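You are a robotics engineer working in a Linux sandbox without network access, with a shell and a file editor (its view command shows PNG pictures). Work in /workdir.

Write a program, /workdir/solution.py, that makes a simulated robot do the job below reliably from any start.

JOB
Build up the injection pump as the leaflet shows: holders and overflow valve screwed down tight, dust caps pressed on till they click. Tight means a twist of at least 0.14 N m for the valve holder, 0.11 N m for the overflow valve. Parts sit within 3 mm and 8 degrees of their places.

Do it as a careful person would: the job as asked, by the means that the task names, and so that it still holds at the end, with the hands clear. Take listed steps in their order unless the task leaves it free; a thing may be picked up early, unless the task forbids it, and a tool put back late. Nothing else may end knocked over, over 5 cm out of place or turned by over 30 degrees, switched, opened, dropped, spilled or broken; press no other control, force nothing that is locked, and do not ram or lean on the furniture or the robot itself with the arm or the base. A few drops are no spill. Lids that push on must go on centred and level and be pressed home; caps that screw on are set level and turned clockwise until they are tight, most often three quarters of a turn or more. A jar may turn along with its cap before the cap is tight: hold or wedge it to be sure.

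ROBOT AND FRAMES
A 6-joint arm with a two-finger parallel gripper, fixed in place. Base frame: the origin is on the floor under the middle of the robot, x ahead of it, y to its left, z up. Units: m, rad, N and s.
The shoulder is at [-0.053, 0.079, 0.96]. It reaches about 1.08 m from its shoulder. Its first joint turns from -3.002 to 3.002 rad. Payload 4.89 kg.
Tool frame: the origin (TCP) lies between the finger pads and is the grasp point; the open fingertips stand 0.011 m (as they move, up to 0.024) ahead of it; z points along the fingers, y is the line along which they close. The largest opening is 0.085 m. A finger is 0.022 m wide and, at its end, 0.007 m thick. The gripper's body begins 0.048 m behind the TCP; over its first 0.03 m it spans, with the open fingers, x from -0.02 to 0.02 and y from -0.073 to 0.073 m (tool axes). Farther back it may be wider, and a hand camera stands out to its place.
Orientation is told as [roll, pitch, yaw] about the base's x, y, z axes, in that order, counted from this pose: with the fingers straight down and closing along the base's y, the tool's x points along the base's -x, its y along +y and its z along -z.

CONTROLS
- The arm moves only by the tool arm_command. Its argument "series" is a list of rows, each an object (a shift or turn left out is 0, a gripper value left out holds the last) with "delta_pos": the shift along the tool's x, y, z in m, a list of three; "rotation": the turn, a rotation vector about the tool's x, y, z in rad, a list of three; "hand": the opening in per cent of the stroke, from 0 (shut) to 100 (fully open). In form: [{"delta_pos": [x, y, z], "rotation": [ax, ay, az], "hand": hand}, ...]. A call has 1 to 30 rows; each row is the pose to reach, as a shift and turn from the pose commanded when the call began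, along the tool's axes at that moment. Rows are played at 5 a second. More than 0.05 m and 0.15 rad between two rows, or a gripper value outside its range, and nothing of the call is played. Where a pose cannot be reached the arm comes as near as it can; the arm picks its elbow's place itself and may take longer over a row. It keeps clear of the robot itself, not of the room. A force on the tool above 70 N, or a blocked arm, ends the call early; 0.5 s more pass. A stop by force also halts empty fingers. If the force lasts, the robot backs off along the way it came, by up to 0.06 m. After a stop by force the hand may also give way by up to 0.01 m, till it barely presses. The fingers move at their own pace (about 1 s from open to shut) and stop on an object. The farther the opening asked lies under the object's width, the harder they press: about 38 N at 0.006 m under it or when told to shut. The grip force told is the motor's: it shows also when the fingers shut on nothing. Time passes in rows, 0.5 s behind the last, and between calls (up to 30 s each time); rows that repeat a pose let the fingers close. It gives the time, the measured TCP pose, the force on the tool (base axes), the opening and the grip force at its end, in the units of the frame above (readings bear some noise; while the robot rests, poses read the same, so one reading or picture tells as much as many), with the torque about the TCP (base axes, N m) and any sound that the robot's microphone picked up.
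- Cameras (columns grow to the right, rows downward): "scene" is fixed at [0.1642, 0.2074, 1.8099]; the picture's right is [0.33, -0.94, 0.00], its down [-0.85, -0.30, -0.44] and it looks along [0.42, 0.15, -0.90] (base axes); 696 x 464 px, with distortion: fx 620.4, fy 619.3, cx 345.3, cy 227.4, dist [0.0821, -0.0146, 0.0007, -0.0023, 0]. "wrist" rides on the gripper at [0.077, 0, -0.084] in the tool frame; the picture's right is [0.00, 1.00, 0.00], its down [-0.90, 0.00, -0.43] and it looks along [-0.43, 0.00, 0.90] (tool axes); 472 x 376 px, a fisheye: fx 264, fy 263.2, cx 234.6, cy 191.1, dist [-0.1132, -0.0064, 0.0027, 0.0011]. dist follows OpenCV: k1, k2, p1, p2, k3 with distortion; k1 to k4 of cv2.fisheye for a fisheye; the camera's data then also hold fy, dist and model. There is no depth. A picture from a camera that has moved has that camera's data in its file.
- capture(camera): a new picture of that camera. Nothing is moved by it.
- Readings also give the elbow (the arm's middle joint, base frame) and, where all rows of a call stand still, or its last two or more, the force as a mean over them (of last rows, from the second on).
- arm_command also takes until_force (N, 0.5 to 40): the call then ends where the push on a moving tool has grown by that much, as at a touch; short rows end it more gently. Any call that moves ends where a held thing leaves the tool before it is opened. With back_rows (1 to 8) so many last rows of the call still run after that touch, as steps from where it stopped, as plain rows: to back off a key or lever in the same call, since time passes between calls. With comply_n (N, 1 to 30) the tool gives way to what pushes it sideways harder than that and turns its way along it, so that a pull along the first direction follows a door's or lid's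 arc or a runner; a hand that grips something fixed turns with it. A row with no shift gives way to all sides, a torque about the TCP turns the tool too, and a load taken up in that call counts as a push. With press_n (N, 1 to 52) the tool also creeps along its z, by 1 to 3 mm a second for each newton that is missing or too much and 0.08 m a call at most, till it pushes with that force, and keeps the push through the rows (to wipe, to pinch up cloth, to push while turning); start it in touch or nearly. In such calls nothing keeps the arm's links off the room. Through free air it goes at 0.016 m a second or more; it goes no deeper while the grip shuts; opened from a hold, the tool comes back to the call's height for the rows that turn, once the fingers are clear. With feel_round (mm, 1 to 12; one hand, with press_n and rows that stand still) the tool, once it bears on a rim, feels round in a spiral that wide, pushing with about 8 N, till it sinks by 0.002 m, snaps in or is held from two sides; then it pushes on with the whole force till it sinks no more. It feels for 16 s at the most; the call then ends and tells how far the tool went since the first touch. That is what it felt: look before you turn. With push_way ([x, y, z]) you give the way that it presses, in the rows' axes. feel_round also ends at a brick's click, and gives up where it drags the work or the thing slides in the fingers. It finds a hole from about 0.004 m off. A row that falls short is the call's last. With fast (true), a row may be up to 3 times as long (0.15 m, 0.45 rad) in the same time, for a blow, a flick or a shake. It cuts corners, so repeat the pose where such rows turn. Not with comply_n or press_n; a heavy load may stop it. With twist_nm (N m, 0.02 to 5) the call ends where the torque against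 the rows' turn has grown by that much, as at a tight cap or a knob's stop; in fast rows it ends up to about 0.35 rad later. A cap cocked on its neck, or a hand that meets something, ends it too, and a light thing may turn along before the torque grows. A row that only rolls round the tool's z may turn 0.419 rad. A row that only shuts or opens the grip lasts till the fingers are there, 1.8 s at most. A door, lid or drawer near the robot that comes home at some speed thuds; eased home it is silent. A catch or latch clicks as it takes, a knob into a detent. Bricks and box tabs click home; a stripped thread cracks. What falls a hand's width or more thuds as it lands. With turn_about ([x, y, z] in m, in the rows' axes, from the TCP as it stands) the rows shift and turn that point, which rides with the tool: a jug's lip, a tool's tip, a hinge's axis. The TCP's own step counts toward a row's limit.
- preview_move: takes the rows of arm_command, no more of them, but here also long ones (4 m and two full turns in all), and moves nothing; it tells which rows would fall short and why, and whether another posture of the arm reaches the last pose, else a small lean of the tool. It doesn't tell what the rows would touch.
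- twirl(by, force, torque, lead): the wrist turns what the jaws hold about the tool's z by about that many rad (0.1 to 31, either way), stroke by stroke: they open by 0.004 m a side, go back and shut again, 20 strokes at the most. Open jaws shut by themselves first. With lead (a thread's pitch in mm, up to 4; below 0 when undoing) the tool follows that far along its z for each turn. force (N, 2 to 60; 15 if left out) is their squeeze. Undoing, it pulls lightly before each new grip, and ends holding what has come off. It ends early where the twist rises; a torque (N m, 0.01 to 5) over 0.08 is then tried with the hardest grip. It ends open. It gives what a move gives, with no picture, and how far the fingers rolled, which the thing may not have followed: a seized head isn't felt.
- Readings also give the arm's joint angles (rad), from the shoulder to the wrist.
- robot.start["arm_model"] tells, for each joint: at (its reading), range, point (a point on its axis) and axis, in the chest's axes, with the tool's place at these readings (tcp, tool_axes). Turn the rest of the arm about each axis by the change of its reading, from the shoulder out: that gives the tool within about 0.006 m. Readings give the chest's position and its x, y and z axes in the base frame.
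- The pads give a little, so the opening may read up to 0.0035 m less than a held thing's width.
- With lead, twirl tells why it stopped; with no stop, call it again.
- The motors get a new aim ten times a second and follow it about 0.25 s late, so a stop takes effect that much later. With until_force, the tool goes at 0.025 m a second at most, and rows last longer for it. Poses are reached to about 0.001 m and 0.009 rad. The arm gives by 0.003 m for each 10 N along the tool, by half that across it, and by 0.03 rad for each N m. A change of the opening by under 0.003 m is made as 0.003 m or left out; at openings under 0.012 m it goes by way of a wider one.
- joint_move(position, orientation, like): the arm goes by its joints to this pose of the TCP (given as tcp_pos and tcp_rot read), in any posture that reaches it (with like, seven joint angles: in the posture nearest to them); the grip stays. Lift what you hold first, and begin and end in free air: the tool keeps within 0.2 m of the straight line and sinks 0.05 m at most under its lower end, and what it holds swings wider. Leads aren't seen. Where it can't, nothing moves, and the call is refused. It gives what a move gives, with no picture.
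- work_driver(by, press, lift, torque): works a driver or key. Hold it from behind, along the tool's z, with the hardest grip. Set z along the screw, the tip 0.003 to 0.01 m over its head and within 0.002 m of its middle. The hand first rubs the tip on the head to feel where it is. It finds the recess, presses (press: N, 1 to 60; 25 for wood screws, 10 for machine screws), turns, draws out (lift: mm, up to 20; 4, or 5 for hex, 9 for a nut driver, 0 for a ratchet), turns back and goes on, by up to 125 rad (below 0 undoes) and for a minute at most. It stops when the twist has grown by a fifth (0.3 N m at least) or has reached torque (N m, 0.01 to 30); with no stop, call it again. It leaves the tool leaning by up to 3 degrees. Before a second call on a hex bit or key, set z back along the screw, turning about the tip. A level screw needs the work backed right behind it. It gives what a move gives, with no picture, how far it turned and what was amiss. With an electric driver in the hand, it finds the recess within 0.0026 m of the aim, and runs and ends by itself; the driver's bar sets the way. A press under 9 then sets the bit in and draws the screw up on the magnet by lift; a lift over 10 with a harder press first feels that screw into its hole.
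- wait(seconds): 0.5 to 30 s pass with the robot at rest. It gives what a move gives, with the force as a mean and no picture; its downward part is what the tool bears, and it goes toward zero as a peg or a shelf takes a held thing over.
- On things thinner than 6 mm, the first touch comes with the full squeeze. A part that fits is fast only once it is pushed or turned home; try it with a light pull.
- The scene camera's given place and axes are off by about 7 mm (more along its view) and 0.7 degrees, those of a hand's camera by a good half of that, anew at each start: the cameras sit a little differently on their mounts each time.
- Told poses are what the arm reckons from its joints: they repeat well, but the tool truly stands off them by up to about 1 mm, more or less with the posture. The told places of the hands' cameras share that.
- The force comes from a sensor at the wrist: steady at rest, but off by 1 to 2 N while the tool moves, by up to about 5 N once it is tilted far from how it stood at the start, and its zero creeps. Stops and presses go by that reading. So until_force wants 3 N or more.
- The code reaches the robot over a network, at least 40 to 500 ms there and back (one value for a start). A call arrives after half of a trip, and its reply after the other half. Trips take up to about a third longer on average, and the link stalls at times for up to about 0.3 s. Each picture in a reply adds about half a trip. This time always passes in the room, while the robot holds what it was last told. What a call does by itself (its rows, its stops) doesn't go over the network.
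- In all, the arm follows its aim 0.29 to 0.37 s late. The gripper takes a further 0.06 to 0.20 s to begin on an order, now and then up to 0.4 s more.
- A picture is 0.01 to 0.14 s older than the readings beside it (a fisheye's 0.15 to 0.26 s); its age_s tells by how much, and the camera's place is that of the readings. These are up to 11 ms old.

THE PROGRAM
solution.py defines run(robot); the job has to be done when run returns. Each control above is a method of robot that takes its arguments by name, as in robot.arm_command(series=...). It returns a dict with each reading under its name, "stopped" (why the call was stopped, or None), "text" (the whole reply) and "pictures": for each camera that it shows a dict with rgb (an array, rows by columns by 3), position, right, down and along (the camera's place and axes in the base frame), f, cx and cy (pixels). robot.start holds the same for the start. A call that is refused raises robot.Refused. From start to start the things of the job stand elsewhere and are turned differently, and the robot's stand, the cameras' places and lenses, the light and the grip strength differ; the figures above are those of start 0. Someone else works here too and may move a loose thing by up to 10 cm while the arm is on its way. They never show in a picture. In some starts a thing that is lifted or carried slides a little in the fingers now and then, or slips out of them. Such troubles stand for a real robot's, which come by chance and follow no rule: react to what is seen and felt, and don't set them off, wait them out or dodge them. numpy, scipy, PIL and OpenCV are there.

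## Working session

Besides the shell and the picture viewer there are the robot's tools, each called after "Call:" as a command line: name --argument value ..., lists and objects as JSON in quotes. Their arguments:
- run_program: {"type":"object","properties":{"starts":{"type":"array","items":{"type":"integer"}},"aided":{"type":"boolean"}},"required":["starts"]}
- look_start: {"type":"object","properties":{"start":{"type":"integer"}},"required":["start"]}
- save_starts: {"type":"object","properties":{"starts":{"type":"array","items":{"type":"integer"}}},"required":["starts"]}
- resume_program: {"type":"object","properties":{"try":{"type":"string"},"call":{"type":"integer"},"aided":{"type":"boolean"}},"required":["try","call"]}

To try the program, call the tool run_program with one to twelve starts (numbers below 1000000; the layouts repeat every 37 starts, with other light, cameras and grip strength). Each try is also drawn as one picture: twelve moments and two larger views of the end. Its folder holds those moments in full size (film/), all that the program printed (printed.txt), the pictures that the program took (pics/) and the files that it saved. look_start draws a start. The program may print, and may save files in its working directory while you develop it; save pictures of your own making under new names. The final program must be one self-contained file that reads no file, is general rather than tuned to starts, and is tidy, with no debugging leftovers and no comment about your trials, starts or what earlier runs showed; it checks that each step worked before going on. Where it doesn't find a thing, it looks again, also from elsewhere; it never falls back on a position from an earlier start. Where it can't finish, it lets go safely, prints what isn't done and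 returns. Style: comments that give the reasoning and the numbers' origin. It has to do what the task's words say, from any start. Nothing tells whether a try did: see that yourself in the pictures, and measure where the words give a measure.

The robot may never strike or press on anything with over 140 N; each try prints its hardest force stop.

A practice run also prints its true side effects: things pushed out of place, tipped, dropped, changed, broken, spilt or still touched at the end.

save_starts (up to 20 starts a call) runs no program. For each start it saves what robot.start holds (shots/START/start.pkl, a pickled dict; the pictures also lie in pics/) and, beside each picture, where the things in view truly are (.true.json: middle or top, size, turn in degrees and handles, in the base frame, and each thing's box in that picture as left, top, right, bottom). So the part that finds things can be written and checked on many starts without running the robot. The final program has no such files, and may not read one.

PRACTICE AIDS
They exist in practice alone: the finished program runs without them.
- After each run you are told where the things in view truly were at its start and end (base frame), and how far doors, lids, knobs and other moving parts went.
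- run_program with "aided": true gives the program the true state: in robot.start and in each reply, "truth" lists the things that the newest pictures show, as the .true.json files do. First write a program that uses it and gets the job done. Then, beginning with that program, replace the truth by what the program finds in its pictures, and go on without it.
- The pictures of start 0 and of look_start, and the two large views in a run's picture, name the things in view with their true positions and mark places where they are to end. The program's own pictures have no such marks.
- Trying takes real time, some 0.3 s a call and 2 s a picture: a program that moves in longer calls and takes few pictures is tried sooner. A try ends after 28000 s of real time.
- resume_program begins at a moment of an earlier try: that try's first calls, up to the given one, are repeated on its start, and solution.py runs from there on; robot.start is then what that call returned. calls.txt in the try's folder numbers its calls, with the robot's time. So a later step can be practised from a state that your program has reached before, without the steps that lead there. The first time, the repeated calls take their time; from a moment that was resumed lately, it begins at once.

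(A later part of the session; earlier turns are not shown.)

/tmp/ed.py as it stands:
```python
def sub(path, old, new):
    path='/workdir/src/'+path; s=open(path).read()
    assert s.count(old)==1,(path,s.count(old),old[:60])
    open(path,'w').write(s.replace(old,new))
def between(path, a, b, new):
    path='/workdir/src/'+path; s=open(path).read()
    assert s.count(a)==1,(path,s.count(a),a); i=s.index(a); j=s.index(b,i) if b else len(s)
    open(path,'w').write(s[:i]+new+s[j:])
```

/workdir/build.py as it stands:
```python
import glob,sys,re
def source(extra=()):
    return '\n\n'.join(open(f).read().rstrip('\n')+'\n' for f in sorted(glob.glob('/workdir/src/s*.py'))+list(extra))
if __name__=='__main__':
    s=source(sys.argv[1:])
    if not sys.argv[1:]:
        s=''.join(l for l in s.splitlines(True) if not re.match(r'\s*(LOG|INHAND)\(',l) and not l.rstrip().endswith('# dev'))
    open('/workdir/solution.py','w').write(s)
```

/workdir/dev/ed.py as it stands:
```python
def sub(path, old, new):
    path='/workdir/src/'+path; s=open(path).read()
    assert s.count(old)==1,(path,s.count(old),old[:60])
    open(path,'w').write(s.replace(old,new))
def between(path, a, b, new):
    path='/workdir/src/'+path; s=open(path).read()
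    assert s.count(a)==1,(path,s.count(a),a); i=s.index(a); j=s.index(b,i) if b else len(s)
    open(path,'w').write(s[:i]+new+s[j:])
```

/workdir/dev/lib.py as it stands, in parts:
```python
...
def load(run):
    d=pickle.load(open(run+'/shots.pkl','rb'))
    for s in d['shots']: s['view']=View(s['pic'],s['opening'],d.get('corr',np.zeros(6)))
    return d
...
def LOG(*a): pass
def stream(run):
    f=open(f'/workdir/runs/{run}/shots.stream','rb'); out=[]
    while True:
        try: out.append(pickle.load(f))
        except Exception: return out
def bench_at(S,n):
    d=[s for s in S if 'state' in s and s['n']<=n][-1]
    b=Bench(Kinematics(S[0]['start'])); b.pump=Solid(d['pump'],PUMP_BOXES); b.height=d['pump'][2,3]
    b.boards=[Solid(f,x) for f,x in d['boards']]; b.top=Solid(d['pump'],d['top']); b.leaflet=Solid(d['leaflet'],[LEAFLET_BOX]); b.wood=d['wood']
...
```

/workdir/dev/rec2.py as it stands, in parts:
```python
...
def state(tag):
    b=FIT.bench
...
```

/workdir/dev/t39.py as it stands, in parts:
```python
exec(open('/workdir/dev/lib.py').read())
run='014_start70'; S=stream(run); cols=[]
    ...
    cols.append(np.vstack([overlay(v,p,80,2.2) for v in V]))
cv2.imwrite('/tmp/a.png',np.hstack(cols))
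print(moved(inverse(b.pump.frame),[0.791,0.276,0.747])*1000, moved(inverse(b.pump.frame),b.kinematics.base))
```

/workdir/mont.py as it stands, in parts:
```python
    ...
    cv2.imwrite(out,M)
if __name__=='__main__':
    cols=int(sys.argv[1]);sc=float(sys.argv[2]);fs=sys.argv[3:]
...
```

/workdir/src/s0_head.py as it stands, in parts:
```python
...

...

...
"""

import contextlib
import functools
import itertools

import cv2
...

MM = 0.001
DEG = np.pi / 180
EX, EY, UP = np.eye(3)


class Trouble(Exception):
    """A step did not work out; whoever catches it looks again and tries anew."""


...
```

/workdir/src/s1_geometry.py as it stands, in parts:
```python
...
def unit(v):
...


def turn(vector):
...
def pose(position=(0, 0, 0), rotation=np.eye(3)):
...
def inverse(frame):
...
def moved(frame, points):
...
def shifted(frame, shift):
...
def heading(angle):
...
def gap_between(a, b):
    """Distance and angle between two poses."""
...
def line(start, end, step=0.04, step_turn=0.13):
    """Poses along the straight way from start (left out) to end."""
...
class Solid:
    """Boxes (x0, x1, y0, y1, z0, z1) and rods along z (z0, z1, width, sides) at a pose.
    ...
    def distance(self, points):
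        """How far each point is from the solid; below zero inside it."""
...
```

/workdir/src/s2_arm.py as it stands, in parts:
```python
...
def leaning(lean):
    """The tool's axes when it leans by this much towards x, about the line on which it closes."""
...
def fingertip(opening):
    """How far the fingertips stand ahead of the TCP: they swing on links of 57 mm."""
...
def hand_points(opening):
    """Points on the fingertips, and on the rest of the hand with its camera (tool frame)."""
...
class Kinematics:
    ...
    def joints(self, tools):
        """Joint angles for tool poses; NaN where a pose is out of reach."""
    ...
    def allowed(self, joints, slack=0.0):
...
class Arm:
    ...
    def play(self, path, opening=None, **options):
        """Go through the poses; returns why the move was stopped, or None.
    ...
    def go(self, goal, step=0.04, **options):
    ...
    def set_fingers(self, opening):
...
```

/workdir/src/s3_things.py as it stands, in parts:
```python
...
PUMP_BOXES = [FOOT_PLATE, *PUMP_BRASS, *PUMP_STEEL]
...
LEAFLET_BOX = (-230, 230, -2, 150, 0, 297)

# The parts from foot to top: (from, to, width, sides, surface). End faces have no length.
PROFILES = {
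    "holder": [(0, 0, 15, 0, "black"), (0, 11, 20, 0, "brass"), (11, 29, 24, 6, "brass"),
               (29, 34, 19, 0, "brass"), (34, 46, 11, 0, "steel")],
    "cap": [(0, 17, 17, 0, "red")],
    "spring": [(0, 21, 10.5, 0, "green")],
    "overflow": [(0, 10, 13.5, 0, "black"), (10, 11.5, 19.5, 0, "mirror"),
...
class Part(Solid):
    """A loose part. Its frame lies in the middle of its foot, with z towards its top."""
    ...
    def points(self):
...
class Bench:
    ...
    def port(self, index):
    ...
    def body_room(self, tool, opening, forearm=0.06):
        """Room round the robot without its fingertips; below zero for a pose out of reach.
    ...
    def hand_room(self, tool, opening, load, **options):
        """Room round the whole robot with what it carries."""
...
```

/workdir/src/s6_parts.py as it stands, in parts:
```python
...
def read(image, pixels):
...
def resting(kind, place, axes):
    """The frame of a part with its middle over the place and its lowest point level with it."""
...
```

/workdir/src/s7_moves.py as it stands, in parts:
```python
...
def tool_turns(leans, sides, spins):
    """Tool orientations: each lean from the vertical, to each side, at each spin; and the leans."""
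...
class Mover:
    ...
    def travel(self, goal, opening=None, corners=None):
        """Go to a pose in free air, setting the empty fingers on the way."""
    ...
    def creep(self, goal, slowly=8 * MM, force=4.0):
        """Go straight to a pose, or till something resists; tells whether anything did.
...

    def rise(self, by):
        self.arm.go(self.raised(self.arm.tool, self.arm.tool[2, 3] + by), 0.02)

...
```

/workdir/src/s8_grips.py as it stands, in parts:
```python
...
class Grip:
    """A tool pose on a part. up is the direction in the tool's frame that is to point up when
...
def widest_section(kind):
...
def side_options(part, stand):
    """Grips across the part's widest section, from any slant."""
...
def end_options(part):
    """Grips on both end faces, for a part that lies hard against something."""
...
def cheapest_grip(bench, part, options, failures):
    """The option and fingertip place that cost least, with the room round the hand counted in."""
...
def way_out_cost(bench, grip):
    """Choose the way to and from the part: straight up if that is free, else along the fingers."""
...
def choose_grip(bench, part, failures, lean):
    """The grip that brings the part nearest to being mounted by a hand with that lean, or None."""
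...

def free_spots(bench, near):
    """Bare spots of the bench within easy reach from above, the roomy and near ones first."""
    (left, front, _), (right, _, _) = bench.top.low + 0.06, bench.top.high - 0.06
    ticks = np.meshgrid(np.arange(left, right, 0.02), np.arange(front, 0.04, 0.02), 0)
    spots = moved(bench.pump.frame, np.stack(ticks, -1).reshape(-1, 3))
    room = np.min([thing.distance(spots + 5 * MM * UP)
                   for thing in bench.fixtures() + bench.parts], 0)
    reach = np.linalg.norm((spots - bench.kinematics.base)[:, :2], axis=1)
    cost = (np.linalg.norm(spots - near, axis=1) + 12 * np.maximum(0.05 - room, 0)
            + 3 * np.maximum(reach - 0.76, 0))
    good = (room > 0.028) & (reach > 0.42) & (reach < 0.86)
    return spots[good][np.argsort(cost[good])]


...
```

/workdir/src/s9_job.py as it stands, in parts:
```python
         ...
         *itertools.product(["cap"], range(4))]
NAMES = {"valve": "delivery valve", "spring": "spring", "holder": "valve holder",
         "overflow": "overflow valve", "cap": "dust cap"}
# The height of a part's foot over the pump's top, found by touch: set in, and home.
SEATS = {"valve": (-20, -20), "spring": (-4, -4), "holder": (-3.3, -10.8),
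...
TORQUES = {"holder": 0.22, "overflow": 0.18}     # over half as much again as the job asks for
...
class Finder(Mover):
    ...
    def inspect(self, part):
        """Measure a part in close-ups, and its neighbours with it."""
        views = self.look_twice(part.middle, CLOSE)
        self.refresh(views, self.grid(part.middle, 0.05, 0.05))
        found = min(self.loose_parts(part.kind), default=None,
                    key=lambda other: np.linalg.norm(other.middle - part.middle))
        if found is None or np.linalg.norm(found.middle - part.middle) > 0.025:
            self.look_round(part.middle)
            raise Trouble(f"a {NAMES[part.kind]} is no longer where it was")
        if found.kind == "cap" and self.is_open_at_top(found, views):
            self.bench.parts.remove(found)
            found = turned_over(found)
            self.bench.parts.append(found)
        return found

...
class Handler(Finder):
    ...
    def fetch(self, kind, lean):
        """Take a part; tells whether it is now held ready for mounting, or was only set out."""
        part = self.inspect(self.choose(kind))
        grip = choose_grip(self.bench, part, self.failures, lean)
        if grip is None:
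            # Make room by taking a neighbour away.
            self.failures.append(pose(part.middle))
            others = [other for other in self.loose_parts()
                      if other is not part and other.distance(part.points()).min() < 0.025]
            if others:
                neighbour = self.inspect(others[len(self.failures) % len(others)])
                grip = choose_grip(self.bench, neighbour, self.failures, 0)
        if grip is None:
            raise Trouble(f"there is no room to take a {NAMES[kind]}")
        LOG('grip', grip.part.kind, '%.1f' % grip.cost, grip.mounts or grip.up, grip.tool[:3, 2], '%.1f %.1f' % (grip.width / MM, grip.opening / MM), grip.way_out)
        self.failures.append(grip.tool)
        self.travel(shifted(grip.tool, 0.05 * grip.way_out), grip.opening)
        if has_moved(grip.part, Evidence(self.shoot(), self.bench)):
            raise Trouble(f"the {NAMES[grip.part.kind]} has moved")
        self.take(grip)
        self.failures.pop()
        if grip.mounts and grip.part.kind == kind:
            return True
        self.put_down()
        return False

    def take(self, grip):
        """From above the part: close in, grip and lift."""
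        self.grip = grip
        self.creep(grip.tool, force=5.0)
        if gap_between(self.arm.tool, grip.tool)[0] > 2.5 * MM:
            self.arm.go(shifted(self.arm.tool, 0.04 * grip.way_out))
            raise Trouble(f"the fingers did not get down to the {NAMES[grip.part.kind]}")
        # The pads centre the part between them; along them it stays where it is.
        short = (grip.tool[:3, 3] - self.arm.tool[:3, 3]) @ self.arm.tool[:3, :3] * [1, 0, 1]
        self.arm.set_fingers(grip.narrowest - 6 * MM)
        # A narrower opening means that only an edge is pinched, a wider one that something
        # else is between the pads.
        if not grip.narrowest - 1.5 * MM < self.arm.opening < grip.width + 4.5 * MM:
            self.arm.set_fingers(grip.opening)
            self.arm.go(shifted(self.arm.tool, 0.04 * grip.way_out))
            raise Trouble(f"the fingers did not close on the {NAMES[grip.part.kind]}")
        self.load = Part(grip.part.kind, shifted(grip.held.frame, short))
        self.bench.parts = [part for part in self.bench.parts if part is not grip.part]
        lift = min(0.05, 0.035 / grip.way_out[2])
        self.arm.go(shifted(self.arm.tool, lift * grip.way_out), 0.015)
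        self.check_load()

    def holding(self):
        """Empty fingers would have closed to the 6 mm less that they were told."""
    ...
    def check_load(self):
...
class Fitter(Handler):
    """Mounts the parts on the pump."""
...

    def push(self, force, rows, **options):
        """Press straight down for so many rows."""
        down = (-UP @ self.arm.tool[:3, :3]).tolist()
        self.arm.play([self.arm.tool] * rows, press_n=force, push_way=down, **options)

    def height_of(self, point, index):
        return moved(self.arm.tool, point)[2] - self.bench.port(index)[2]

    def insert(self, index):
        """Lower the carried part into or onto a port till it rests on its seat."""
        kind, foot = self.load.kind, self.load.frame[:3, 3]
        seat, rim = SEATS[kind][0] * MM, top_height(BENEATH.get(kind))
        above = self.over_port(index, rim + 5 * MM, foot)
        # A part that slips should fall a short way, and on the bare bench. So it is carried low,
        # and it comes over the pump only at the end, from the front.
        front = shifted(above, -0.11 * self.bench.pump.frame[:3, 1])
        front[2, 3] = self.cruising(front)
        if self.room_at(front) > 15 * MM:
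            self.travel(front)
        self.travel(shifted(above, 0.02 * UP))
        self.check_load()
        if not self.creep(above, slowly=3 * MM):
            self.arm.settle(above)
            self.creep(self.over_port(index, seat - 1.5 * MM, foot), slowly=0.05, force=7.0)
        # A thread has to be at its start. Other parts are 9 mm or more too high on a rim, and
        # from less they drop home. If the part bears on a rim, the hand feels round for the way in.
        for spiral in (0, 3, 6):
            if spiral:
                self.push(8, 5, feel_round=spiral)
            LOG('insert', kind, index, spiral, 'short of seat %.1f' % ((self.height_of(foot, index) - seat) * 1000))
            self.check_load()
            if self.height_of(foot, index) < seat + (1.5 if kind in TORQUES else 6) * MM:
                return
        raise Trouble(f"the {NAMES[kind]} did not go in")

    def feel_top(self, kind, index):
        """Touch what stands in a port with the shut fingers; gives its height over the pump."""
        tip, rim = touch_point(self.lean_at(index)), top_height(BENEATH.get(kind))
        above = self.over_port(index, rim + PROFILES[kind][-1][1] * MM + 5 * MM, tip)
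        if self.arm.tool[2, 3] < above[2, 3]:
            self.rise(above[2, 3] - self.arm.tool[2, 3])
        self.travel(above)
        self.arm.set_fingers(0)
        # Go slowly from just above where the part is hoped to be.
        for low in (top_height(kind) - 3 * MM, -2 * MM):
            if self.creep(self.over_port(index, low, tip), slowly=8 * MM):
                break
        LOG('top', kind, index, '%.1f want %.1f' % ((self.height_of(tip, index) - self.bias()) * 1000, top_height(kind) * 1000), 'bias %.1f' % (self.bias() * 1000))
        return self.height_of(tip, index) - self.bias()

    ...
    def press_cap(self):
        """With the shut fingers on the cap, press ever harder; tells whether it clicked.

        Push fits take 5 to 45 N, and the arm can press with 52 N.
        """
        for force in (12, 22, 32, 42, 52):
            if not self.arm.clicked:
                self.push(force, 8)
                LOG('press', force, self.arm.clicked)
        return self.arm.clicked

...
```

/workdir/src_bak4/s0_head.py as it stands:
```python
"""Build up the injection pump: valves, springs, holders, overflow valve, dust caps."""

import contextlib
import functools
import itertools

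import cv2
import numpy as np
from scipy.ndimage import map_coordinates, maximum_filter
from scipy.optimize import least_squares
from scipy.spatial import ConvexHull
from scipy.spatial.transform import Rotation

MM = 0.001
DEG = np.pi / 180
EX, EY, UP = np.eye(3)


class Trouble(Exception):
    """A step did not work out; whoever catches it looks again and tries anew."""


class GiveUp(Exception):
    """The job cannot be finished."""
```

```bash
cd /workdir && export OMP_NUM_THREADS=1 OPENBLAS_NUM_THREADS=1 && cat > /tmp/e5.py <<'EOF'
exec(open('/workdir/dev/ed.py').read())
between('s9_job.py','        # A thread has to be at its start. Other parts','    def feel_top(','''        LOG('insert', kind, index, 0, 'short of seat %.1f' % ((self.height_of(foot, index) - seat) * 1000))
        if self.holding() and self.height_of(foot, index) > seat + 1.5 * MM:
            self.push(8, 5, feel_round=3)                # it bears on a rim: feel for the way in
            LOG('insert', kind, index, 3, 'short of seat %.1f' % ((self.height_of(foot, index) - seat) * 1000))
        self.check_load()
        # A thread has to be at its start. Other parts are 9 mm or more too high on a rim, and
        # from less they drop home. One that sank 3 mm aside has turned in the fingers or slid off.
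        aside = np.hypot(*(moved(self.arm.tool, foot) - self.bench.port(index))[:2])
        short = self.height_of(foot, index) - seat
        if aside > 3 * MM or short > (1.5 if kind in TORQUES else 6) * MM:
            raise Trouble(f"the {NAMES[kind]} did not go in")

''')
sub('s9_job.py','f"a {NAMES[part.kind]} is no longer where it was"','f"the {NAMES[part.kind]} is no longer where it was"')
sub('s9_job.py','f"there is no room to take a {NAMES[kind]}"','f"there is no room to take the {NAMES[kind]}"')
EOF
python3 /tmp/e5.py; cat > dev/t40.py <<'EOF'
# which fallen parts near the pump have no grip
exec(open('/workdir/dev/lib.py').read())
seed=int(sys.argv[1]); rng=np.random.default_rng(seed); out=[]
runs=['014_start70','014_start72','014_start76','014_start68','014_start81','014_start75']
B={}
for r in runs:
    S=stream(r); B[r]=bench_at(S,100); B[r].parts=[]
t0=time.time()
while time.time()-t0<520:
    r=rng.choice(runs); b=B[r]; kind=rng.choice(list(PROFILES))
    xy=rng.uniform([-0.21,-0.11],[0.24,0.11]); place=moved(b.pump.frame,[*xy,0])
    if -0.11<xy[0]<0.137 and abs(xy[1])<0.061: place[2]+=0.008
    if min(x.distance(place) for x in b.boards)<0.03: continue
    p=Part(kind,resting(kind,place,turn(rng.uniform(0,6.28)*UP)@turn(np.pi/2*EY)))
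    e=p.points().reshape(-1,2,18,3); pts=np.linspace(e[:,0],e[:,1],5).reshape(-1,3)
    d=b.pump.distance(pts+0.0002*UP).min()
    if d<0 or d>0.025 or b.leaflet.distance(pts).min()<0: continue
    b.parts=[p]; t=time.time(); g=choose_grip(b,p,[],0)
    out.append((r,kind,p.frame,moved(inverse(b.pump.frame),p.middle)*1000,p.axis@b.pump.frame[:3,:3],g is not None,time.time()-t))
pickle.dump(out,open(f'/workdir/dev/fallen{seed}.pkl','wb')); print(len(out),np.mean([o[5] for o in out]))
EOF
(python3 dev/t40.py 0 & python3 dev/t40.py 1; wait)
cat > dev/t41.py <<'EOF'
exec(open('/workdir/dev/lib.py').read())
def plot(O,cols):
    im=np.full((760,1440,3),255,np.uint8); P=lambda x,y:(int((x+220)*3),int((125-y)*3))
    for x0,x1,y0,y1,*_ in PUMP_BOXES: cv2.rectangle(im,P(x0,y0),P(x1,y1),(150,150,150),1)
    for o,c in zip(O,cols):
        m,a=o[3],o[4]; h=PROFILES[o[1]][-1][1]/2
        cv2.arrowedLine(im,P(*(m-a*h)[:2]),P(*(m+a*h)[:2]),c,1 if o[5] else 2,cv2.LINE_AA,tipLength=0.1)
        if not o[5]: cv2.putText(im,o[1][0],P(*m[:2]),0,0.6,(0,0,0),1)
    cv2.imwrite('/tmp/a.png',im)
if __name__=='__main__':
    O=sum([pickle.load(open(f'/workdir/dev/fallen{s}.pkl','rb')) for s in (0,1)],[])
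    plot(O,[(0,190,0) if o[5] else (0,0,255) for o in O])
EOF
python3 dev/t41.py
```

```text
340 0.7529411764705882
358 0.7486033519553073
```

View /tmp/a.png

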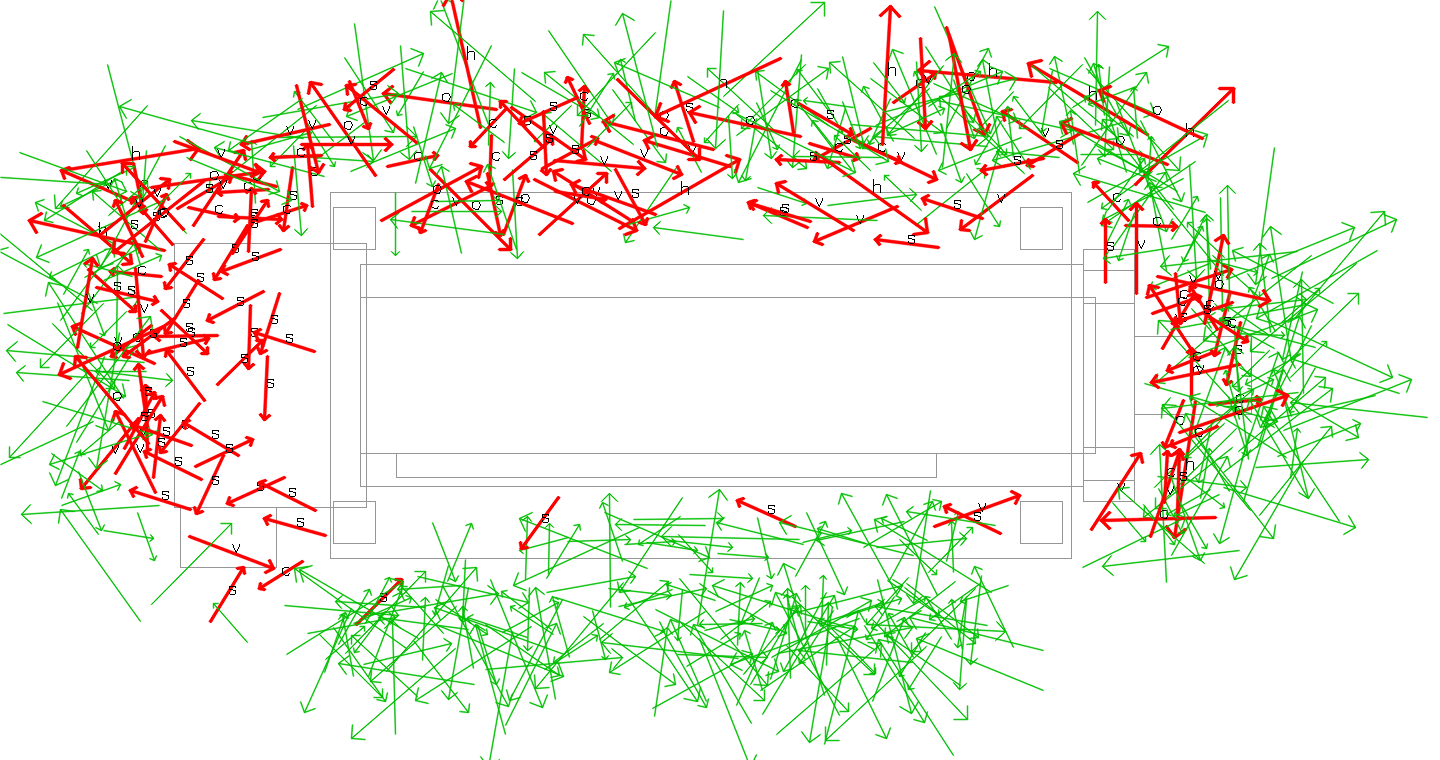

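```bash
cd /workdir && export OMP_NUM_THREADS=1 OPENBLAS_NUM_THREADS=1 && cat > dev/t42.py <<'EOF'
exec(open('/workdir/dev/t41.py').read().split("if __name__")[0])
O=[o for o in sum([pickle.load(open(f'/workdir/dev/fallen{s}.pkl','rb')) for s in (0,1)],[]) if not o[5] and not(-160<o[3][0]<-100 and abs(o[3][1])<42)]
B={r:bench_at(stream(r),100) for r in {o[0] for o in O}}
SHOVE=0.025
def shove_ways(bench, part):
    ways = heading(np.arange(16) * np.pi / 8)
    steps = np.linspace(0, SHOVE, 6)[:, None, None] * ways[:, None, None]
    room = bench.room(part.points() + 3 * MM * UP + steps, part)
    free = room.min(1) > np.minimum(room[:, 0], 0) - MM
    # more room for the hand above it
    gain = bench.room(part.middle + 0.05 * UP + steps[:, [0, -1]], part, most=0.05) @ [-1, 1]
    return [ways[i] for i in np.argsort(-gain) if free[i] and gain[i] > 3 * MM]
def choose_shove(bench, part, tried=0):
    tips = hand_points(0.0)[0]
    end = tips[tips[:, 2] > fingertip(0) - MM]
    turns, _ = tool_turns(np.arange(0, 61, 15) * DEG, 12, 12)
    turns = turns[bench.kinematics.allowed(bench.kinematics.joints(pose(part.middle - fingertip(0) * turns[:, :, 2], turns)))]
    turns = [axes for axes in turns if bench.body_room(pose(part.middle - fingertip(0) * axes[:, 2], axes), 0) > -0.012]
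    pts = part.points(); low = pts[:, 2].min()
    for way in shove_ways(bench, part):
        side = np.cross(UP, way)
        for axes in turns:
            hand = tips @ axes.T; hand0 = hand[hand[:, 2] < hand[:, 2].min() + 0.5 * MM].mean(0)
            a, s, h = np.reshape(np.meshgrid(np.arange(4, 40, 4), np.arange(-15, 16, 5), [-2, 2]), (3, -1, 1)) * MM
            places = part.middle - a * way + s * side + h * UP - hand0
            e = end @ axes.T
            ok = part.distance(places[:, None] + e).min(1) > 1.5 * MM
            places = places[ok]
            deep = np.min([part.distance(places[:, None] + e + way * d).min(1) for d in (0.007, 0.011)], 0)
            places = places[np.argsort(deep)][np.sort(deep) < -2.5 * MM]
            for d in (0, SHOVE / 2, SHOVE):
                if len(places): places = places[bench.room(places[:, None] + hand + way * d, part if d else None, most=3 * MM) > MM]
            for p in places[:3]:
                g = Grip(part, pose(p, axes), 0, 0, UP)
                if way_out_cost(bench, g) < np.inf and bench.body_room(shifted(g.tool, SHOVE * way), 0) > 3 * MM:
                    return g, way
def oblique(b,p):
    for a in (20,-20,40,-40):
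        q=Part(p.kind,pose(p.middle,turn(a*DEG*UP))@pose(-p.middle)@p.frame); b.parts=[q]
        if cheapest_grip(b,q,[*side_options(q,False),*end_options(q)],[]): return a
res=[]
for o in O[int(sys.argv[1])::2]:
    b=B[o[0]]; p=Part(o[1],o[2]); ob=oblique(b,p); b.parts=[p]; t=time.time(); s=choose_shove(b,p); t=time.time()-t; g=None
    if s:
        q=Part(p.kind,shifted(p.frame,0.02*s[1])); b.parts=[q]; g=choose_grip(b,q,[],0)
    res.append((o,ob is not None,s is not None,g is not None,t)); pickle.dump(res,open(f'/tmp/sh{sys.argv[1]}.pkl','wb'))
print(len(res),np.mean([r[1:] for r in res],0),max(r[4] for r in res))
EOF
(timeout 570 python3 dev/t42.py 0 & timeout 570 python3 dev/t42.py 1; wait); cat > dev/t43.py <<'EOF'
exec(open('/workdir/dev/t41.py').read().split("if __name__")[0])
R=sum([pickle.load(open(f'/tmp/sh{s}.pkl','rb')) for s in (0,1)],[])
print(len(R),np.mean([r[1:] for r in R],0))
plot([r[0] for r in R],[(0,170,0) if r[3] else (0,200,255) if r[2] else (255,0,0) if r[1] else (0,0,255) for r in R])
EOF
python3 dev/t43.py
```

```text
128 [0.375  0.5859 0.2891 2.2068]
```

View /tmp/a.png

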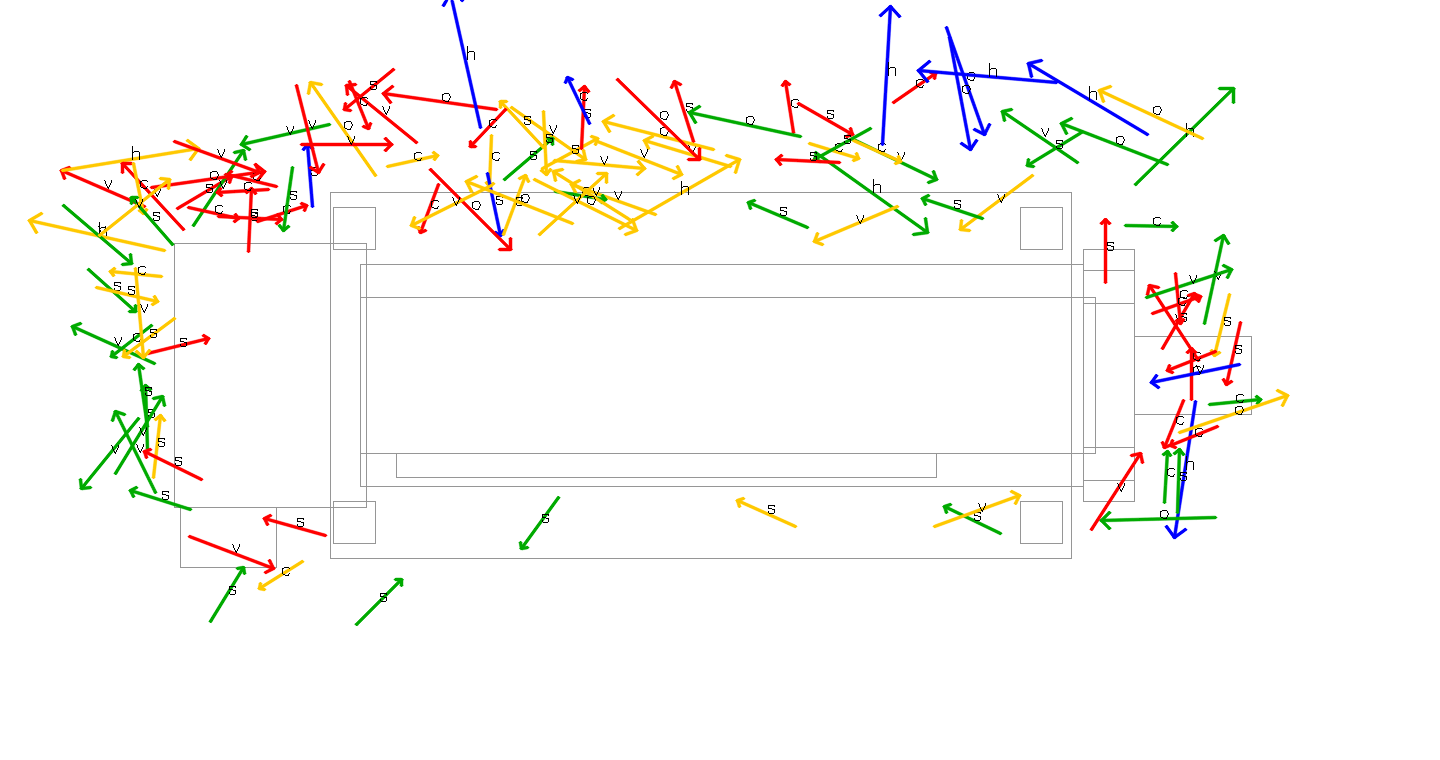

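```bash
cd /workdir && export OMP_NUM_THREADS=1 OPENBLAS_NUM_THREADS=1 && cat > /tmp/e6.py <<'EOF'
exec(open('/workdir/dev/ed.py').read())
sub('s8_grips.py','''def free_spots(bench, near):''','''def touches(bench, part):
    """Ways to set the shut fingertips on a lying part with a level edge across its back."""
    z0, z1, _, _ = widest_section(part.kind)
    back = np.array([*moved(part.frame, (z0 + z1) / 2 * UP)[:2], part.points()[:, 2].max()])
    tips, bearing = hand_points(0.0)[0], np.arctan2(*part.axis[1::-1])
    for along, askew, lean, spin in itertools.product(
            (0, -0.3, 0.3), (0, 20, -20, 40, -40, 60, -60), (15, -15, 30, -30, 45, -45, 60, -60),
            (0, 90, 180, 270)):
        axes = turn((bearing + askew * DEG) * UP) @ leaning(lean * DEG) @ turn(spin * DEG * UP)
        heights = tips @ axes[2]
        edge = tips[heights < heights.min() + 0.1 * MM].mean(0)
        tool = pose(back + along * (z1 - z0) * part.axis - axes @ edge, axes)
        touch = Grip(part, tool, 0.0, 0.0, UP)
        if bench.room(moved(tool, tips), part) > 2 * MM and way_out_cost(bench, touch) < np.inf:
            yield touch


def choose_drag(bench, part):
    """For a part that lies in a corner too tight for any grip: a touch on it, and the shortest
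    stroke along its axis, on which it does not roll, to where it can be gripped; or None."""
    if abs(part.axis[2]) > 0.5:
        return None
    options, tips = list(touches(bench, part)), hand_points(0.0)[0]
    without = copy.copy(bench)
    without.parts = [other for other in bench.parts if other is not part]
    for length, sign in itertools.product((0.025, 0.04, 0.06, 0.09), (1, -1)):
        stroke = sign * length * unit(part.axis * [1, 1, 0])
        shifts = np.linspace(0, 1, 8)[:, None] * stroke
        room = without.room(part.points() + 3 * MM * UP + shifts[:, None])
        if room.min() < min(room[0], 0) - MM:
            continue
        free = (touch for touch in options
                if without.room(moved(touch.tool, tips) + shifts[:, None]).min() > 2 * MM
                and all(without.body_room(tool, 0) > 3 * MM for tool in shifted(touch.tool, shifts)))
        touch = next(free, None)
        if touch and choose_grip(without, Part(part.kind, shifted(part.frame, stroke)), [], 0):
            return touch, stroke
    return None


def free_spots(bench, near):''')
sub('s0_head.py','import contextlib\n','import contextlib\nimport copy\n')
EOF
python3 /tmp/e6.py; cat > dev/t44.py <<'EOF'
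exec(open('/workdir/dev/t42.py').read().split("SHOVE=")[0])
res=[]
O=[o for o in O if abs(o[3][1])<70 or o[3][1]<0 or hash(round(o[3][0]))%3==0]
for o in O[int(sys.argv[1])::2]:
    b=B[o[0]]; p=Part(o[1],o[2]); b.parts=[p]; t=time.time(); s=choose_drag(b,p); t=time.time()-t
    res.append((o,False,next(touches(b,p),None) is not None,s is not None,t)); pickle.dump(res,open(f'/tmp/sh{sys.argv[1]}.pkl','wb'))
print(len(res),np.mean([r[1:] for r in res],0),max(r[4] for r in res))
EOF
(timeout 570 python3 dev/t44.py 0 & timeout 570 python3 dev/t44.py 1; wait); python3 dev/t43.py
```

```text
57 [0.     0.4211 0.3158 1.1386] 7.771184682846069
57 [0.     0.5614 0.4035 1.4887] 12.905445337295532
114 [0.     0.4912 0.3596 1.3137]
```

View /tmp/a.png

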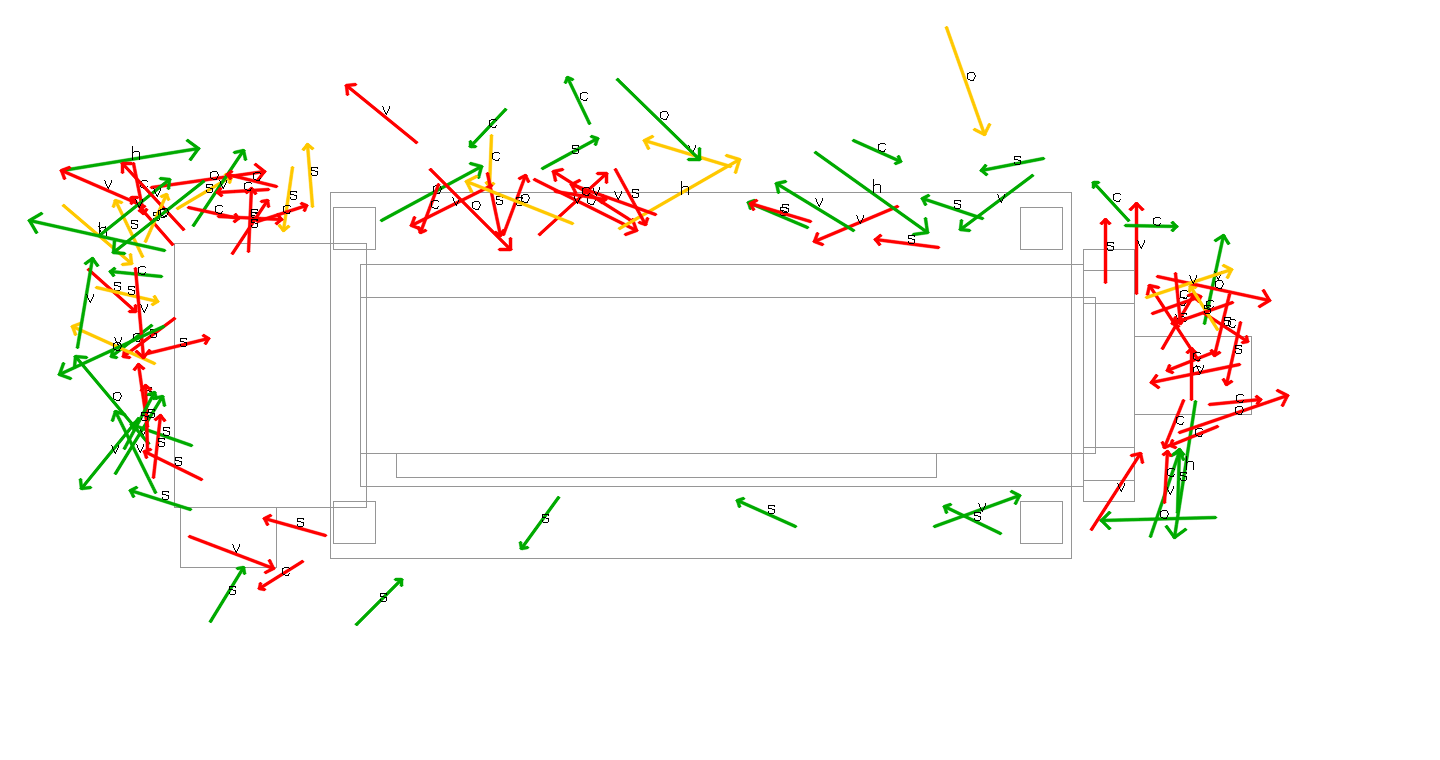

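```bash
cd /workdir && export OMP_NUM_THREADS=1 OPENBLAS_NUM_THREADS=1 && cat > /tmp/e7.py <<'EOF'
exec(open('/workdir/dev/ed.py').read())
sub('s9_job.py','''        if grip is None:
            raise Trouble(f"there is no room to take the {NAMES[kind]}")
''','''        if grip is None:
            self.drag(part)
            return False
''')
sub('s9_job.py','''    def take(self, grip):''','''    def drag(self, part):
        """Bear lightly on a part with the shut fingers, and draw it out of its corner."""
        touch, stroke = choose_drag(self.bench, part)
        LOG('drag', touch.tool[:3, 2], stroke, touch.way_out)
        self.arm.set_fingers(0)
        self.travel(shifted(touch.tool, 0.05 * touch.way_out))
        if not self.creep(shifted(touch.tool, 3 * MM * UP)):
            self.creep(shifted(touch.tool, -3 * MM * UP))
            start = self.arm.tool
            self.push(5, [*[start] * 4, *line(start, shifted(start, stroke), 2 * MM)])
        self.arm.go(shifted(self.arm.tool, 0.05 * touch.way_out))

    def take(self, grip):''')
between('s9_job.py','    def push(self, force, rows','    def height_of','')
sub('s7_moves.py','''    def rise(self, by):''','''    def push(self, force, path, **options):
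        """Press straight down all through the poses."""
        down = (-UP @ self.arm.tool[:3, :3]).tolist()
        self.arm.play(path, press_n=force, push_way=down, **options)

    def rise(self, by):''')
sub('s9_job.py','self.push(8, 5, feel_round=3)                # it','self.push(8, [self.arm.tool] * 5, feel_round=3)      # it')
sub('s9_job.py','self.push(force, 8)','self.push(force, [self.arm.tool] * 8)')
EOF
python3 /tmp/e7.py; cat > dev/resume.py <<'EOF'
# development only: go on from a recorded state
def _run(robot):
    f=Fitter(robot); b=f.bench; d=STATE
    b.pump=Solid(d['pump'],PUMP_BOXES); b.height=d['pump'][2,3]
    b.boards=[Solid(x,y) for x,y in d['boards']]; b.top=Solid(d['pump'],d['top']); b.leaflet=Solid(d['leaflet'],[LEAFLET_BOX]); b.wood=d['wood']
    b.parts=[Part(k,x) for k,x in d['parts']]; f.correction=d['corr']; f.surveys=1
    f.mounted=dict(zip(d['mounted'],[p for p in b.parts if p.middle[2]>b.height+0.09]))
    TEST(f)
EOF
cat > dev/mkresume.py <<'EOF'
# mkresume.py run call 'test code'
exec(open('/workdir/dev/lib.py').read())
d=[s for s in stream(sys.argv[1]) if 'state' in s and s['n']<=int(sys.argv[2])][-1]
open('/tmp/state.py','w').write(f'STATE=pickle.loads({pickle.dumps(d)!r})\n'+sys.argv[3]+'\n')
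os.system('cd /workdir; python3 build.py dev/rec2.py dev/resume.py /tmp/state.py')
EOF
python3 dev/mkresume.py 014_start70 129 'def TEST(f):
    for i in range(4):
        try:
            if f.fetch("valve",0): break
        except Trouble as t: print(t); f.back_off()
        print([(moved(inverse(f.bench.pump.frame),p.middle)*1000).round() for p in f.loose_parts("valve")])'; sed -n 127,132p runs/014_start70/calls.txt | cut -c1-100
```

```text
127 278.9 s arm_command
128 280.3 s arm_command
129 280.4 s capture
130 286.1 s arm_command
131 288.0 s arm_command
132 289.4 s arm_command
```

Call:
resume_program --try "014_start70" --call 129

```text
start 70: the program ran to its end; ended at 288 s after 6 calls; force stops 0; side effects: none; picture: runs/015_start70/film.png
truly, at the start (base frame, m): delivery valve middle [0.621, 0.49, 0.755], turned 24.0 degrees; delivery spring middle [0.603, 0.402, 0.75], turned 68.0 degrees; delivery valve middle [0.597, 0.733, 0.765], turned -177.0 degrees; delivery spring middle [0.631, 0.537, 0.75], turned 150.0 degrees; delivery valve middle [0.779, 0.271, 0.755], turned -63.0 degrees; delivery spring middle [0.627, 0.426, 0.75], turned 16.0 degrees; delivery valve middle [0.545, 0.43, 0.755], turned 138.0 degrees; delivery spring middle [0.471, 0.582, 0.75], turned -73.0 degrees; valve holder middle [0.688, 0.514, 0.76], turned -141.0 degrees; dust cap middle [0.86, 0.221, 0.749], turned 147.0 degrees; valve holder middle [0.779, 0.098, 0.753], turned -99.0 degrees; dust cap middle [0.682, 0.114, 0.758], turned -23.0 degrees; valve holder middle [0.571, 0.2, 0.752], turned -24.0 degrees; dust cap middle [0.883, 0.281, 0.749], turned 136.0 degrees; valve holder middle [0.553, 0.284, 0.752], turned 89.0 degrees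; dust cap middle [0.609, 0.327, 0.749], turned -43.0 degrees
truly, at the end (base frame, m): delivery valve middle [0.762, 0.468, 0.853], turned 27.0 degrees; delivery spring middle [0.603, 0.402, 0.75], turned 68.0 degrees; delivery valve middle [0.774, 0.422, 0.853], turned 169.0 degrees; delivery spring middle [0.631, 0.537, 0.75], turned 150.0 degrees; delivery valve middle [0.791, 0.276, 0.747], turned -57.0 degrees; delivery spring middle [0.627, 0.426, 0.75], turned 16.0 degrees; delivery valve middle [0.752, 0.515, 0.853], turned 144.0 degrees; delivery spring middle [0.471, 0.582, 0.75], turned -73.0 degrees; valve holder middle [0.688, 0.514, 0.76], turned -141.0 degrees; dust cap middle [0.86, 0.221, 0.749], turned 147.0 degrees; valve holder middle [0.779, 0.098, 0.753], turned -99.0 degrees; dust cap middle [0.682, 0.114, 0.758], turned -23.0 degrees; valve holder middle [0.571, 0.2, 0.752], turned -24.0 degrees; dust cap middle [0.883, 0.281, 0.749], turned 136.0 degrees; valve holder middle [0.553, 0.284, 0.752], turned 89.0 degrees; dust cap middle [0.609, 0.327, 0.749], turned -43.0 degrees
Traceback (most recent call last):
  File "solution.py", line 2197, in run
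    try: _run(REC)
         ~~~~^^^^^
  File "solution.py", line 2209, in _run
    TEST(f)
    ~~~~^^^
  File "solution.py", line 2216, in TEST
    if f.fetch("valve",0): break
       ~~~~~~~^^^^^^^^^^^
  File "solution.py", line 1792, in fetch
    self.drag(part)
    ~~~~~~~~~^^^^^^
  File "solution.py", line 1808, in drag
    touch, stroke = choose_drag(self.bench, part)
    ^^^^^^^^^^^^^
TypeError: cannot unpack non-iterable NoneType object
real 10 cpu 5 rss 177
```

```bash
cd /workdir && export OMP_NUM_THREADS=1 OPENBLAS_NUM_THREADS=1 && ls runs | tail -4 && ls runs/014_start70/pics | wc -l && sed -n '/^def touches/,/^def free_spots/p' src/s8_grips.py && cat > dev/t45.py <<'EOF'
exec(open('/workdir/dev/lib.py').read())
run='014_start70'; S=stream(run)
for n in [s['n'] for s in S if 'state' in s and s['n']>=129][:12]:
    b=bench_at(S,n); F=b.pump.frame
    p=min([p for p in b.parts if p.kind=='valve'],key=lambda p:np.linalg.norm(p.middle[:2]-[0.79,0.276]))
    t=time.time(); T=list(touches(b,p)); d=choose_drag(b,p)
    print(n,(moved(inverse(F),p.middle)*1000).round(1),(p.axis@F[:3,:3]).round(2),len(T),d and ((d[0].tool[:3,2]@F[:3,:3]).round(2),(d[1]@F[:3,:3]*1000).round()),'%.0fs'%(time.time()-t))
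EOF
python3 dev/t45.py
```

```text
014_start77
014_start81
014_start86
015_start70
470
def touches(bench, part):
    """Ways to set the shut fingertips on a lying part with a level edge across its back."""
    z0, z1, _, _ = widest_section(part.kind)
    back = np.array([*moved(part.frame, (z0 + z1) / 2 * UP)[:2], part.points()[:, 2].max()])
    tips, bearing = hand_points(0.0)[0], np.arctan2(*part.axis[1::-1])
    for along, askew, lean, spin in itertools.product(
            (0, -0.3, 0.3), (0, 20, -20, 40, -40, 60, -60), (15, -15, 30, -30, 45, -45, 60, -60),
            (0, 90, 180, 270)):
        axes = turn((bearing + askew * DEG) * UP) @ leaning(lean * DEG) @ turn(spin * DEG * UP)
        heights = tips @ axes[2]
        edge = tips[heights < heights.min() + 0.1 * MM].mean(0)
        tool = pose(back + along * (z1 - z0) * part.axis - axes @ edge, axes)
        touch = Grip(part, tool, 0.0, 0.0, UP)
        if bench.room(moved(tool, tips), part) > 2 * MM and way_out_cost(bench, touch) < np.inf:
            yield touch


def choose_drag(bench, part):
    """For a part that lies in a corner too tight for any grip: a touch on it, and the shortest
    stroke along its axis, on which it does not roll, to where it can be gripped; or None."""
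    if abs(part.axis[2]) > 0.5:
        return None
    options, tips = list(touches(bench, part)), hand_points(0.0)[0]
    without = copy.copy(bench)
    without.parts = [other for other in bench.parts if other is not part]
    for length, sign in itertools.product((0.025, 0.04, 0.06, 0.09), (1, -1)):
        stroke = sign * length * unit(part.axis * [1, 1, 0])
        shifts = np.linspace(0, 1, 8)[:, None] * stroke
        room = without.room(part.points() + 3 * MM * UP + shifts[:, None])
        if room.min() < min(room[0], 0) - MM:
            continue
        free = (touch for touch in options
                if without.room(moved(touch.tool, tips) + shifts[:, None]).min() > 2 * MM
                and all(without.body_room(tool, 0) > 3 * MM for tool in shifted(touch.tool, shifts)))
        touch = next(free, None)
        if touch and choose_grip(without, Part(part.kind, shifted(part.frame, stroke)), [], 0):
            return touch, stroke
    return None


def free_spots(bench, near):
129 [168.  -21.1  11.4] [-0.27  0.93  0.24] 2 None 1s
136 [168.5 -19.8   8.1] [-0.22  0.98  0.  ] 4 None 1s
143 [167.9 -20.8  11.5] [-0.3   0.92  0.24] 2 None 1s
150 [167.7 -20.3   7.9] [-0.28  0.96  0.  ] 2 None 1s
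184 [167.8 -19.5   7.4] [-0.17  0.99  0.  ] 0 None 1s
190 [169.9 -19.4   7.9] [-0.33  0.94  0.  ] 12 (array([-0.85,  0.16, -0.5 ]), array([  8., -24.,   0.])) 3s
197 [167.8 -21.   11.1] [-0.37  0.91  0.21] 3 (array([-0.86,  0.12, -0.5 ]), array([  9., -23.,   0.])) 2s
204 [167.7 -20.2   7.9] [-0.31  0.95  0.  ] 2 None 1s
211 [167.6 -21.   10.7] [-0.36  0.92  0.18] 2 (array([-0.86,  0.13, -0.5 ]), array([  9., -23.,   0.])) 2s
244 [167.6 -20.3   7.4] [-0.21  0.98  0.  ] 1 None 1s
250 [166.9 -18.1   7.3] [-0.31  0.95  0.  ] 2 (array([-0.85,  0.18, -0.5 ]), array([  8., -24.,   0.])) 2s
257 [167.3 -19.4   7.9] [-0.31  0.95  0.  ] 2 (array([-0.85,  0.18, -0.5 ]), array([  8., -24.,   0.])) 2s
```

```bash
cd /workdir && export OMP_NUM_THREADS=1 OPENBLAS_NUM_THREADS=1 && cat > /tmp/e8.py <<'EOF'
exec(open('/workdir/dev/ed.py').read())
between('s8_grips.py','def touches(bench, part):','def free_spots(','''def touches(bench, part):
    """Ways to set the shut fingertips on a lying part, with a level edge across its back."""
    z0, z1, _, _ = widest_section(part.kind)
    back = np.array([*moved(part.frame, (z0 + z1) / 2 * UP)[:2], part.points()[:, 2].max()])
    tips, bearing = hand_points(0.0)[0], np.arctan2(*part.axis[1::-1])
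    for along, share, askew, lean, spin in itertools.product(
            (0, -0.3, 0.3), (0.5, 0.2, 0.8), (0, 20, -20, 40, -40, 60, -60),
            (15, -15, 30, -30, 45, -45, 60, -60), (0, 90, 180, 270)):
        axes = turn((bearing + askew * DEG) * UP) @ leaning(lean * DEG) @ turn(spin * DEG * UP)
        heights = tips @ axes[2]
        edge = tips[heights < heights.min() + 0.1 * MM]
        contact = edge.min(0) + share * np.ptp(edge, axis=0)
        tool = pose(back + along * (z1 - z0) * part.axis - axes @ contact, axes)
        if bench.room(moved(tool, tips), part) > 1.5 * MM:
            touch = Grip(part, tool, 0.0, 0.0, UP)
            if way_out_cost(bench, touch) < np.inf:
                yield touch


def choose_drag(bench, part):
    """For a part that lies in a corner too tight for any grip: a touch on it, and the shortest
    stroke to where it can be gripped. The stroke runs along its axis, so that it does not roll."""
    options = list(touches(bench, part)) if abs(part.axis[2]) < 0.5 else []
    rest = copy.copy(bench)
    rest.parts = [other for other in bench.parts if other is not part]
    for length, sign in itertools.product((0.025, 0.04, 0.06, 0.09), (1, -1)):
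        stroke = sign * length * unit(part.axis * [1, 1, 0])
        shifts = np.linspace(0, 1, 8)[:, None] * stroke
        room = rest.room(part.points() + 3 * MM * UP + shifts[:, None])
        if room.min() < min(room[0], 0) - MM:
            continue
        touch = next((touch for touch in options if all(
            rest.hand_room(tool, 0.0, None) > MM for tool in shifted(touch.tool, shifts))), None)
        if touch and choose_grip(rest, Part(part.kind, shifted(part.frame, stroke)), [], 0):
            return touch, stroke
    raise Trouble(f"there is no room to take the {NAMES[part.kind]}")


''')
sub('s9_job.py','''NAMES = {"valve": "delivery valve", "spring": "spring", "holder": "valve holder",
         "overflow": "overflow valve", "cap": "dust cap"}
''','')
sub('s3_things.py','''# The parts from foot to top''','''NAMES = {"valve": "delivery valve", "spring": "spring", "holder": "valve holder",
         "overflow": "overflow valve", "cap": "dust cap"}
# The parts from foot to top''')
EOF
python3 /tmp/e8.py; sed -i 's/^NAMES={/TNAMES={/' dev/lib.py; cat >> dev/lib.py <<'EOF'
def try_drag(b,p):
    try: return choose_drag(b,p)
    except Trouble: return None
EOF
sed -i 's/choose_drag/try_drag/' dev/t44.py dev/t45.py; python3 dev/t45.py; (timeout 450 python3 dev/t44.py 0 & timeout 450 python3 dev/t44.py 1; wait); python3 dev/t43.py
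```

```text
129 [168.  -21.1  11.4] [-0.27  0.93  0.24] 18 (array([-0.2 ,  0.68, -0.71]), array([  7., -24.,   0.])) 5s
136 [168.5 -19.8   8.1] [-0.22  0.98  0.  ] 20 (array([-0.68,  0.21, -0.71]), array([  6., -24.,   0.])) 5s
143 [167.9 -20.8  11.5] [-0.3   0.92  0.24] 18 (array([-0.22,  0.67, -0.71]), array([  8., -24.,   0.])) 5s
150 [167.7 -20.3   7.9] [-0.28  0.96  0.  ] 17 (array([-0.2 ,  0.68, -0.71]), array([  7., -24.,   0.])) 5s
184 [167.8 -19.5   7.4] [-0.17  0.99  0.  ] 7 (array([-0.12,  0.7 , -0.71]), array([  4., -25.,   0.])) 4s
190 [169.9 -19.4   7.9] [-0.33  0.94  0.  ] 32 (array([-0.85,  0.16, -0.5 ]), array([  8., -24.,   0.])) 6s
197 [167.8 -21.   11.1] [-0.37  0.91  0.21] 28 (array([-0.27,  0.66, -0.71]), array([  9., -23.,   0.])) 5s
204 [167.7 -20.2   7.9] [-0.31  0.95  0.  ] 18 (array([-0.22,  0.67, -0.71]), array([  8., -24.,   0.])) 5s
211 [167.6 -21.   10.7] [-0.36  0.92  0.18] 25 (array([-0.26,  0.66, -0.71]), array([  9., -23.,   0.])) 5s
244 [167.6 -20.3   7.4] [-0.21  0.98  0.  ] 11 (array([-0.18,  0.85, -0.5 ]), array([  5., -24.,   0.])) 5s
250 [166.9 -18.1   7.3] [-0.31  0.95  0.  ] 10 (array([-0.85,  0.18, -0.5 ]), array([  8., -24.,   0.])) 4s
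257 [167.3 -19.4   7.9] [-0.31  0.95  0.  ] 15 (array([-0.85,  0.18, -0.5 ]), array([  8., -24.,   0.])) 5s
57 [0.     0.5789 0.4035 3.4029] 16.083744287490845
57 [0.     0.7368 0.5614 3.9479] 19.13425064086914
114 [0.     0.6579 0.4825 3.6754]
```

```bash
cd /workdir && export OMP_NUM_THREADS=1 OPENBLAS_NUM_THREADS=1 && cat > /tmp/e9.py <<'EOF'
exec(open('/workdir/dev/ed.py').read())
sub('s9_job.py','''        if not self.creep(shifted(touch.tool, 3 * MM * UP)):
            self.creep(shifted(touch.tool, -3 * MM * UP))
            start = self.arm.tool
            self.push(5, [*[start] * 4, *line(start, shifted(start, stroke), 2 * MM)])
''','''        self.creep(touch.tool)
        start = self.arm.tool
        if gap_between(start, touch.tool)[0] < 5 * MM:       # else something other was in the way
            self.push(5, [*[start] * 5, *line(start, shifted(start, stroke), 2 * MM)])
''')
EOF
python3 /tmp/e9.py; python3 dev/mkresume.py 014_start70 129 'def TEST(f):
    for i in range(5):
        try:
            if f.fetch("valve",0): print("held for mounting"); break
        except Trouble as t: print(t); f.back_off()
        print([(moved(inverse(f.bench.pump.frame),p.middle)*1000).round() for p in f.loose_parts("valve")])'
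```

```text
(no output)
```

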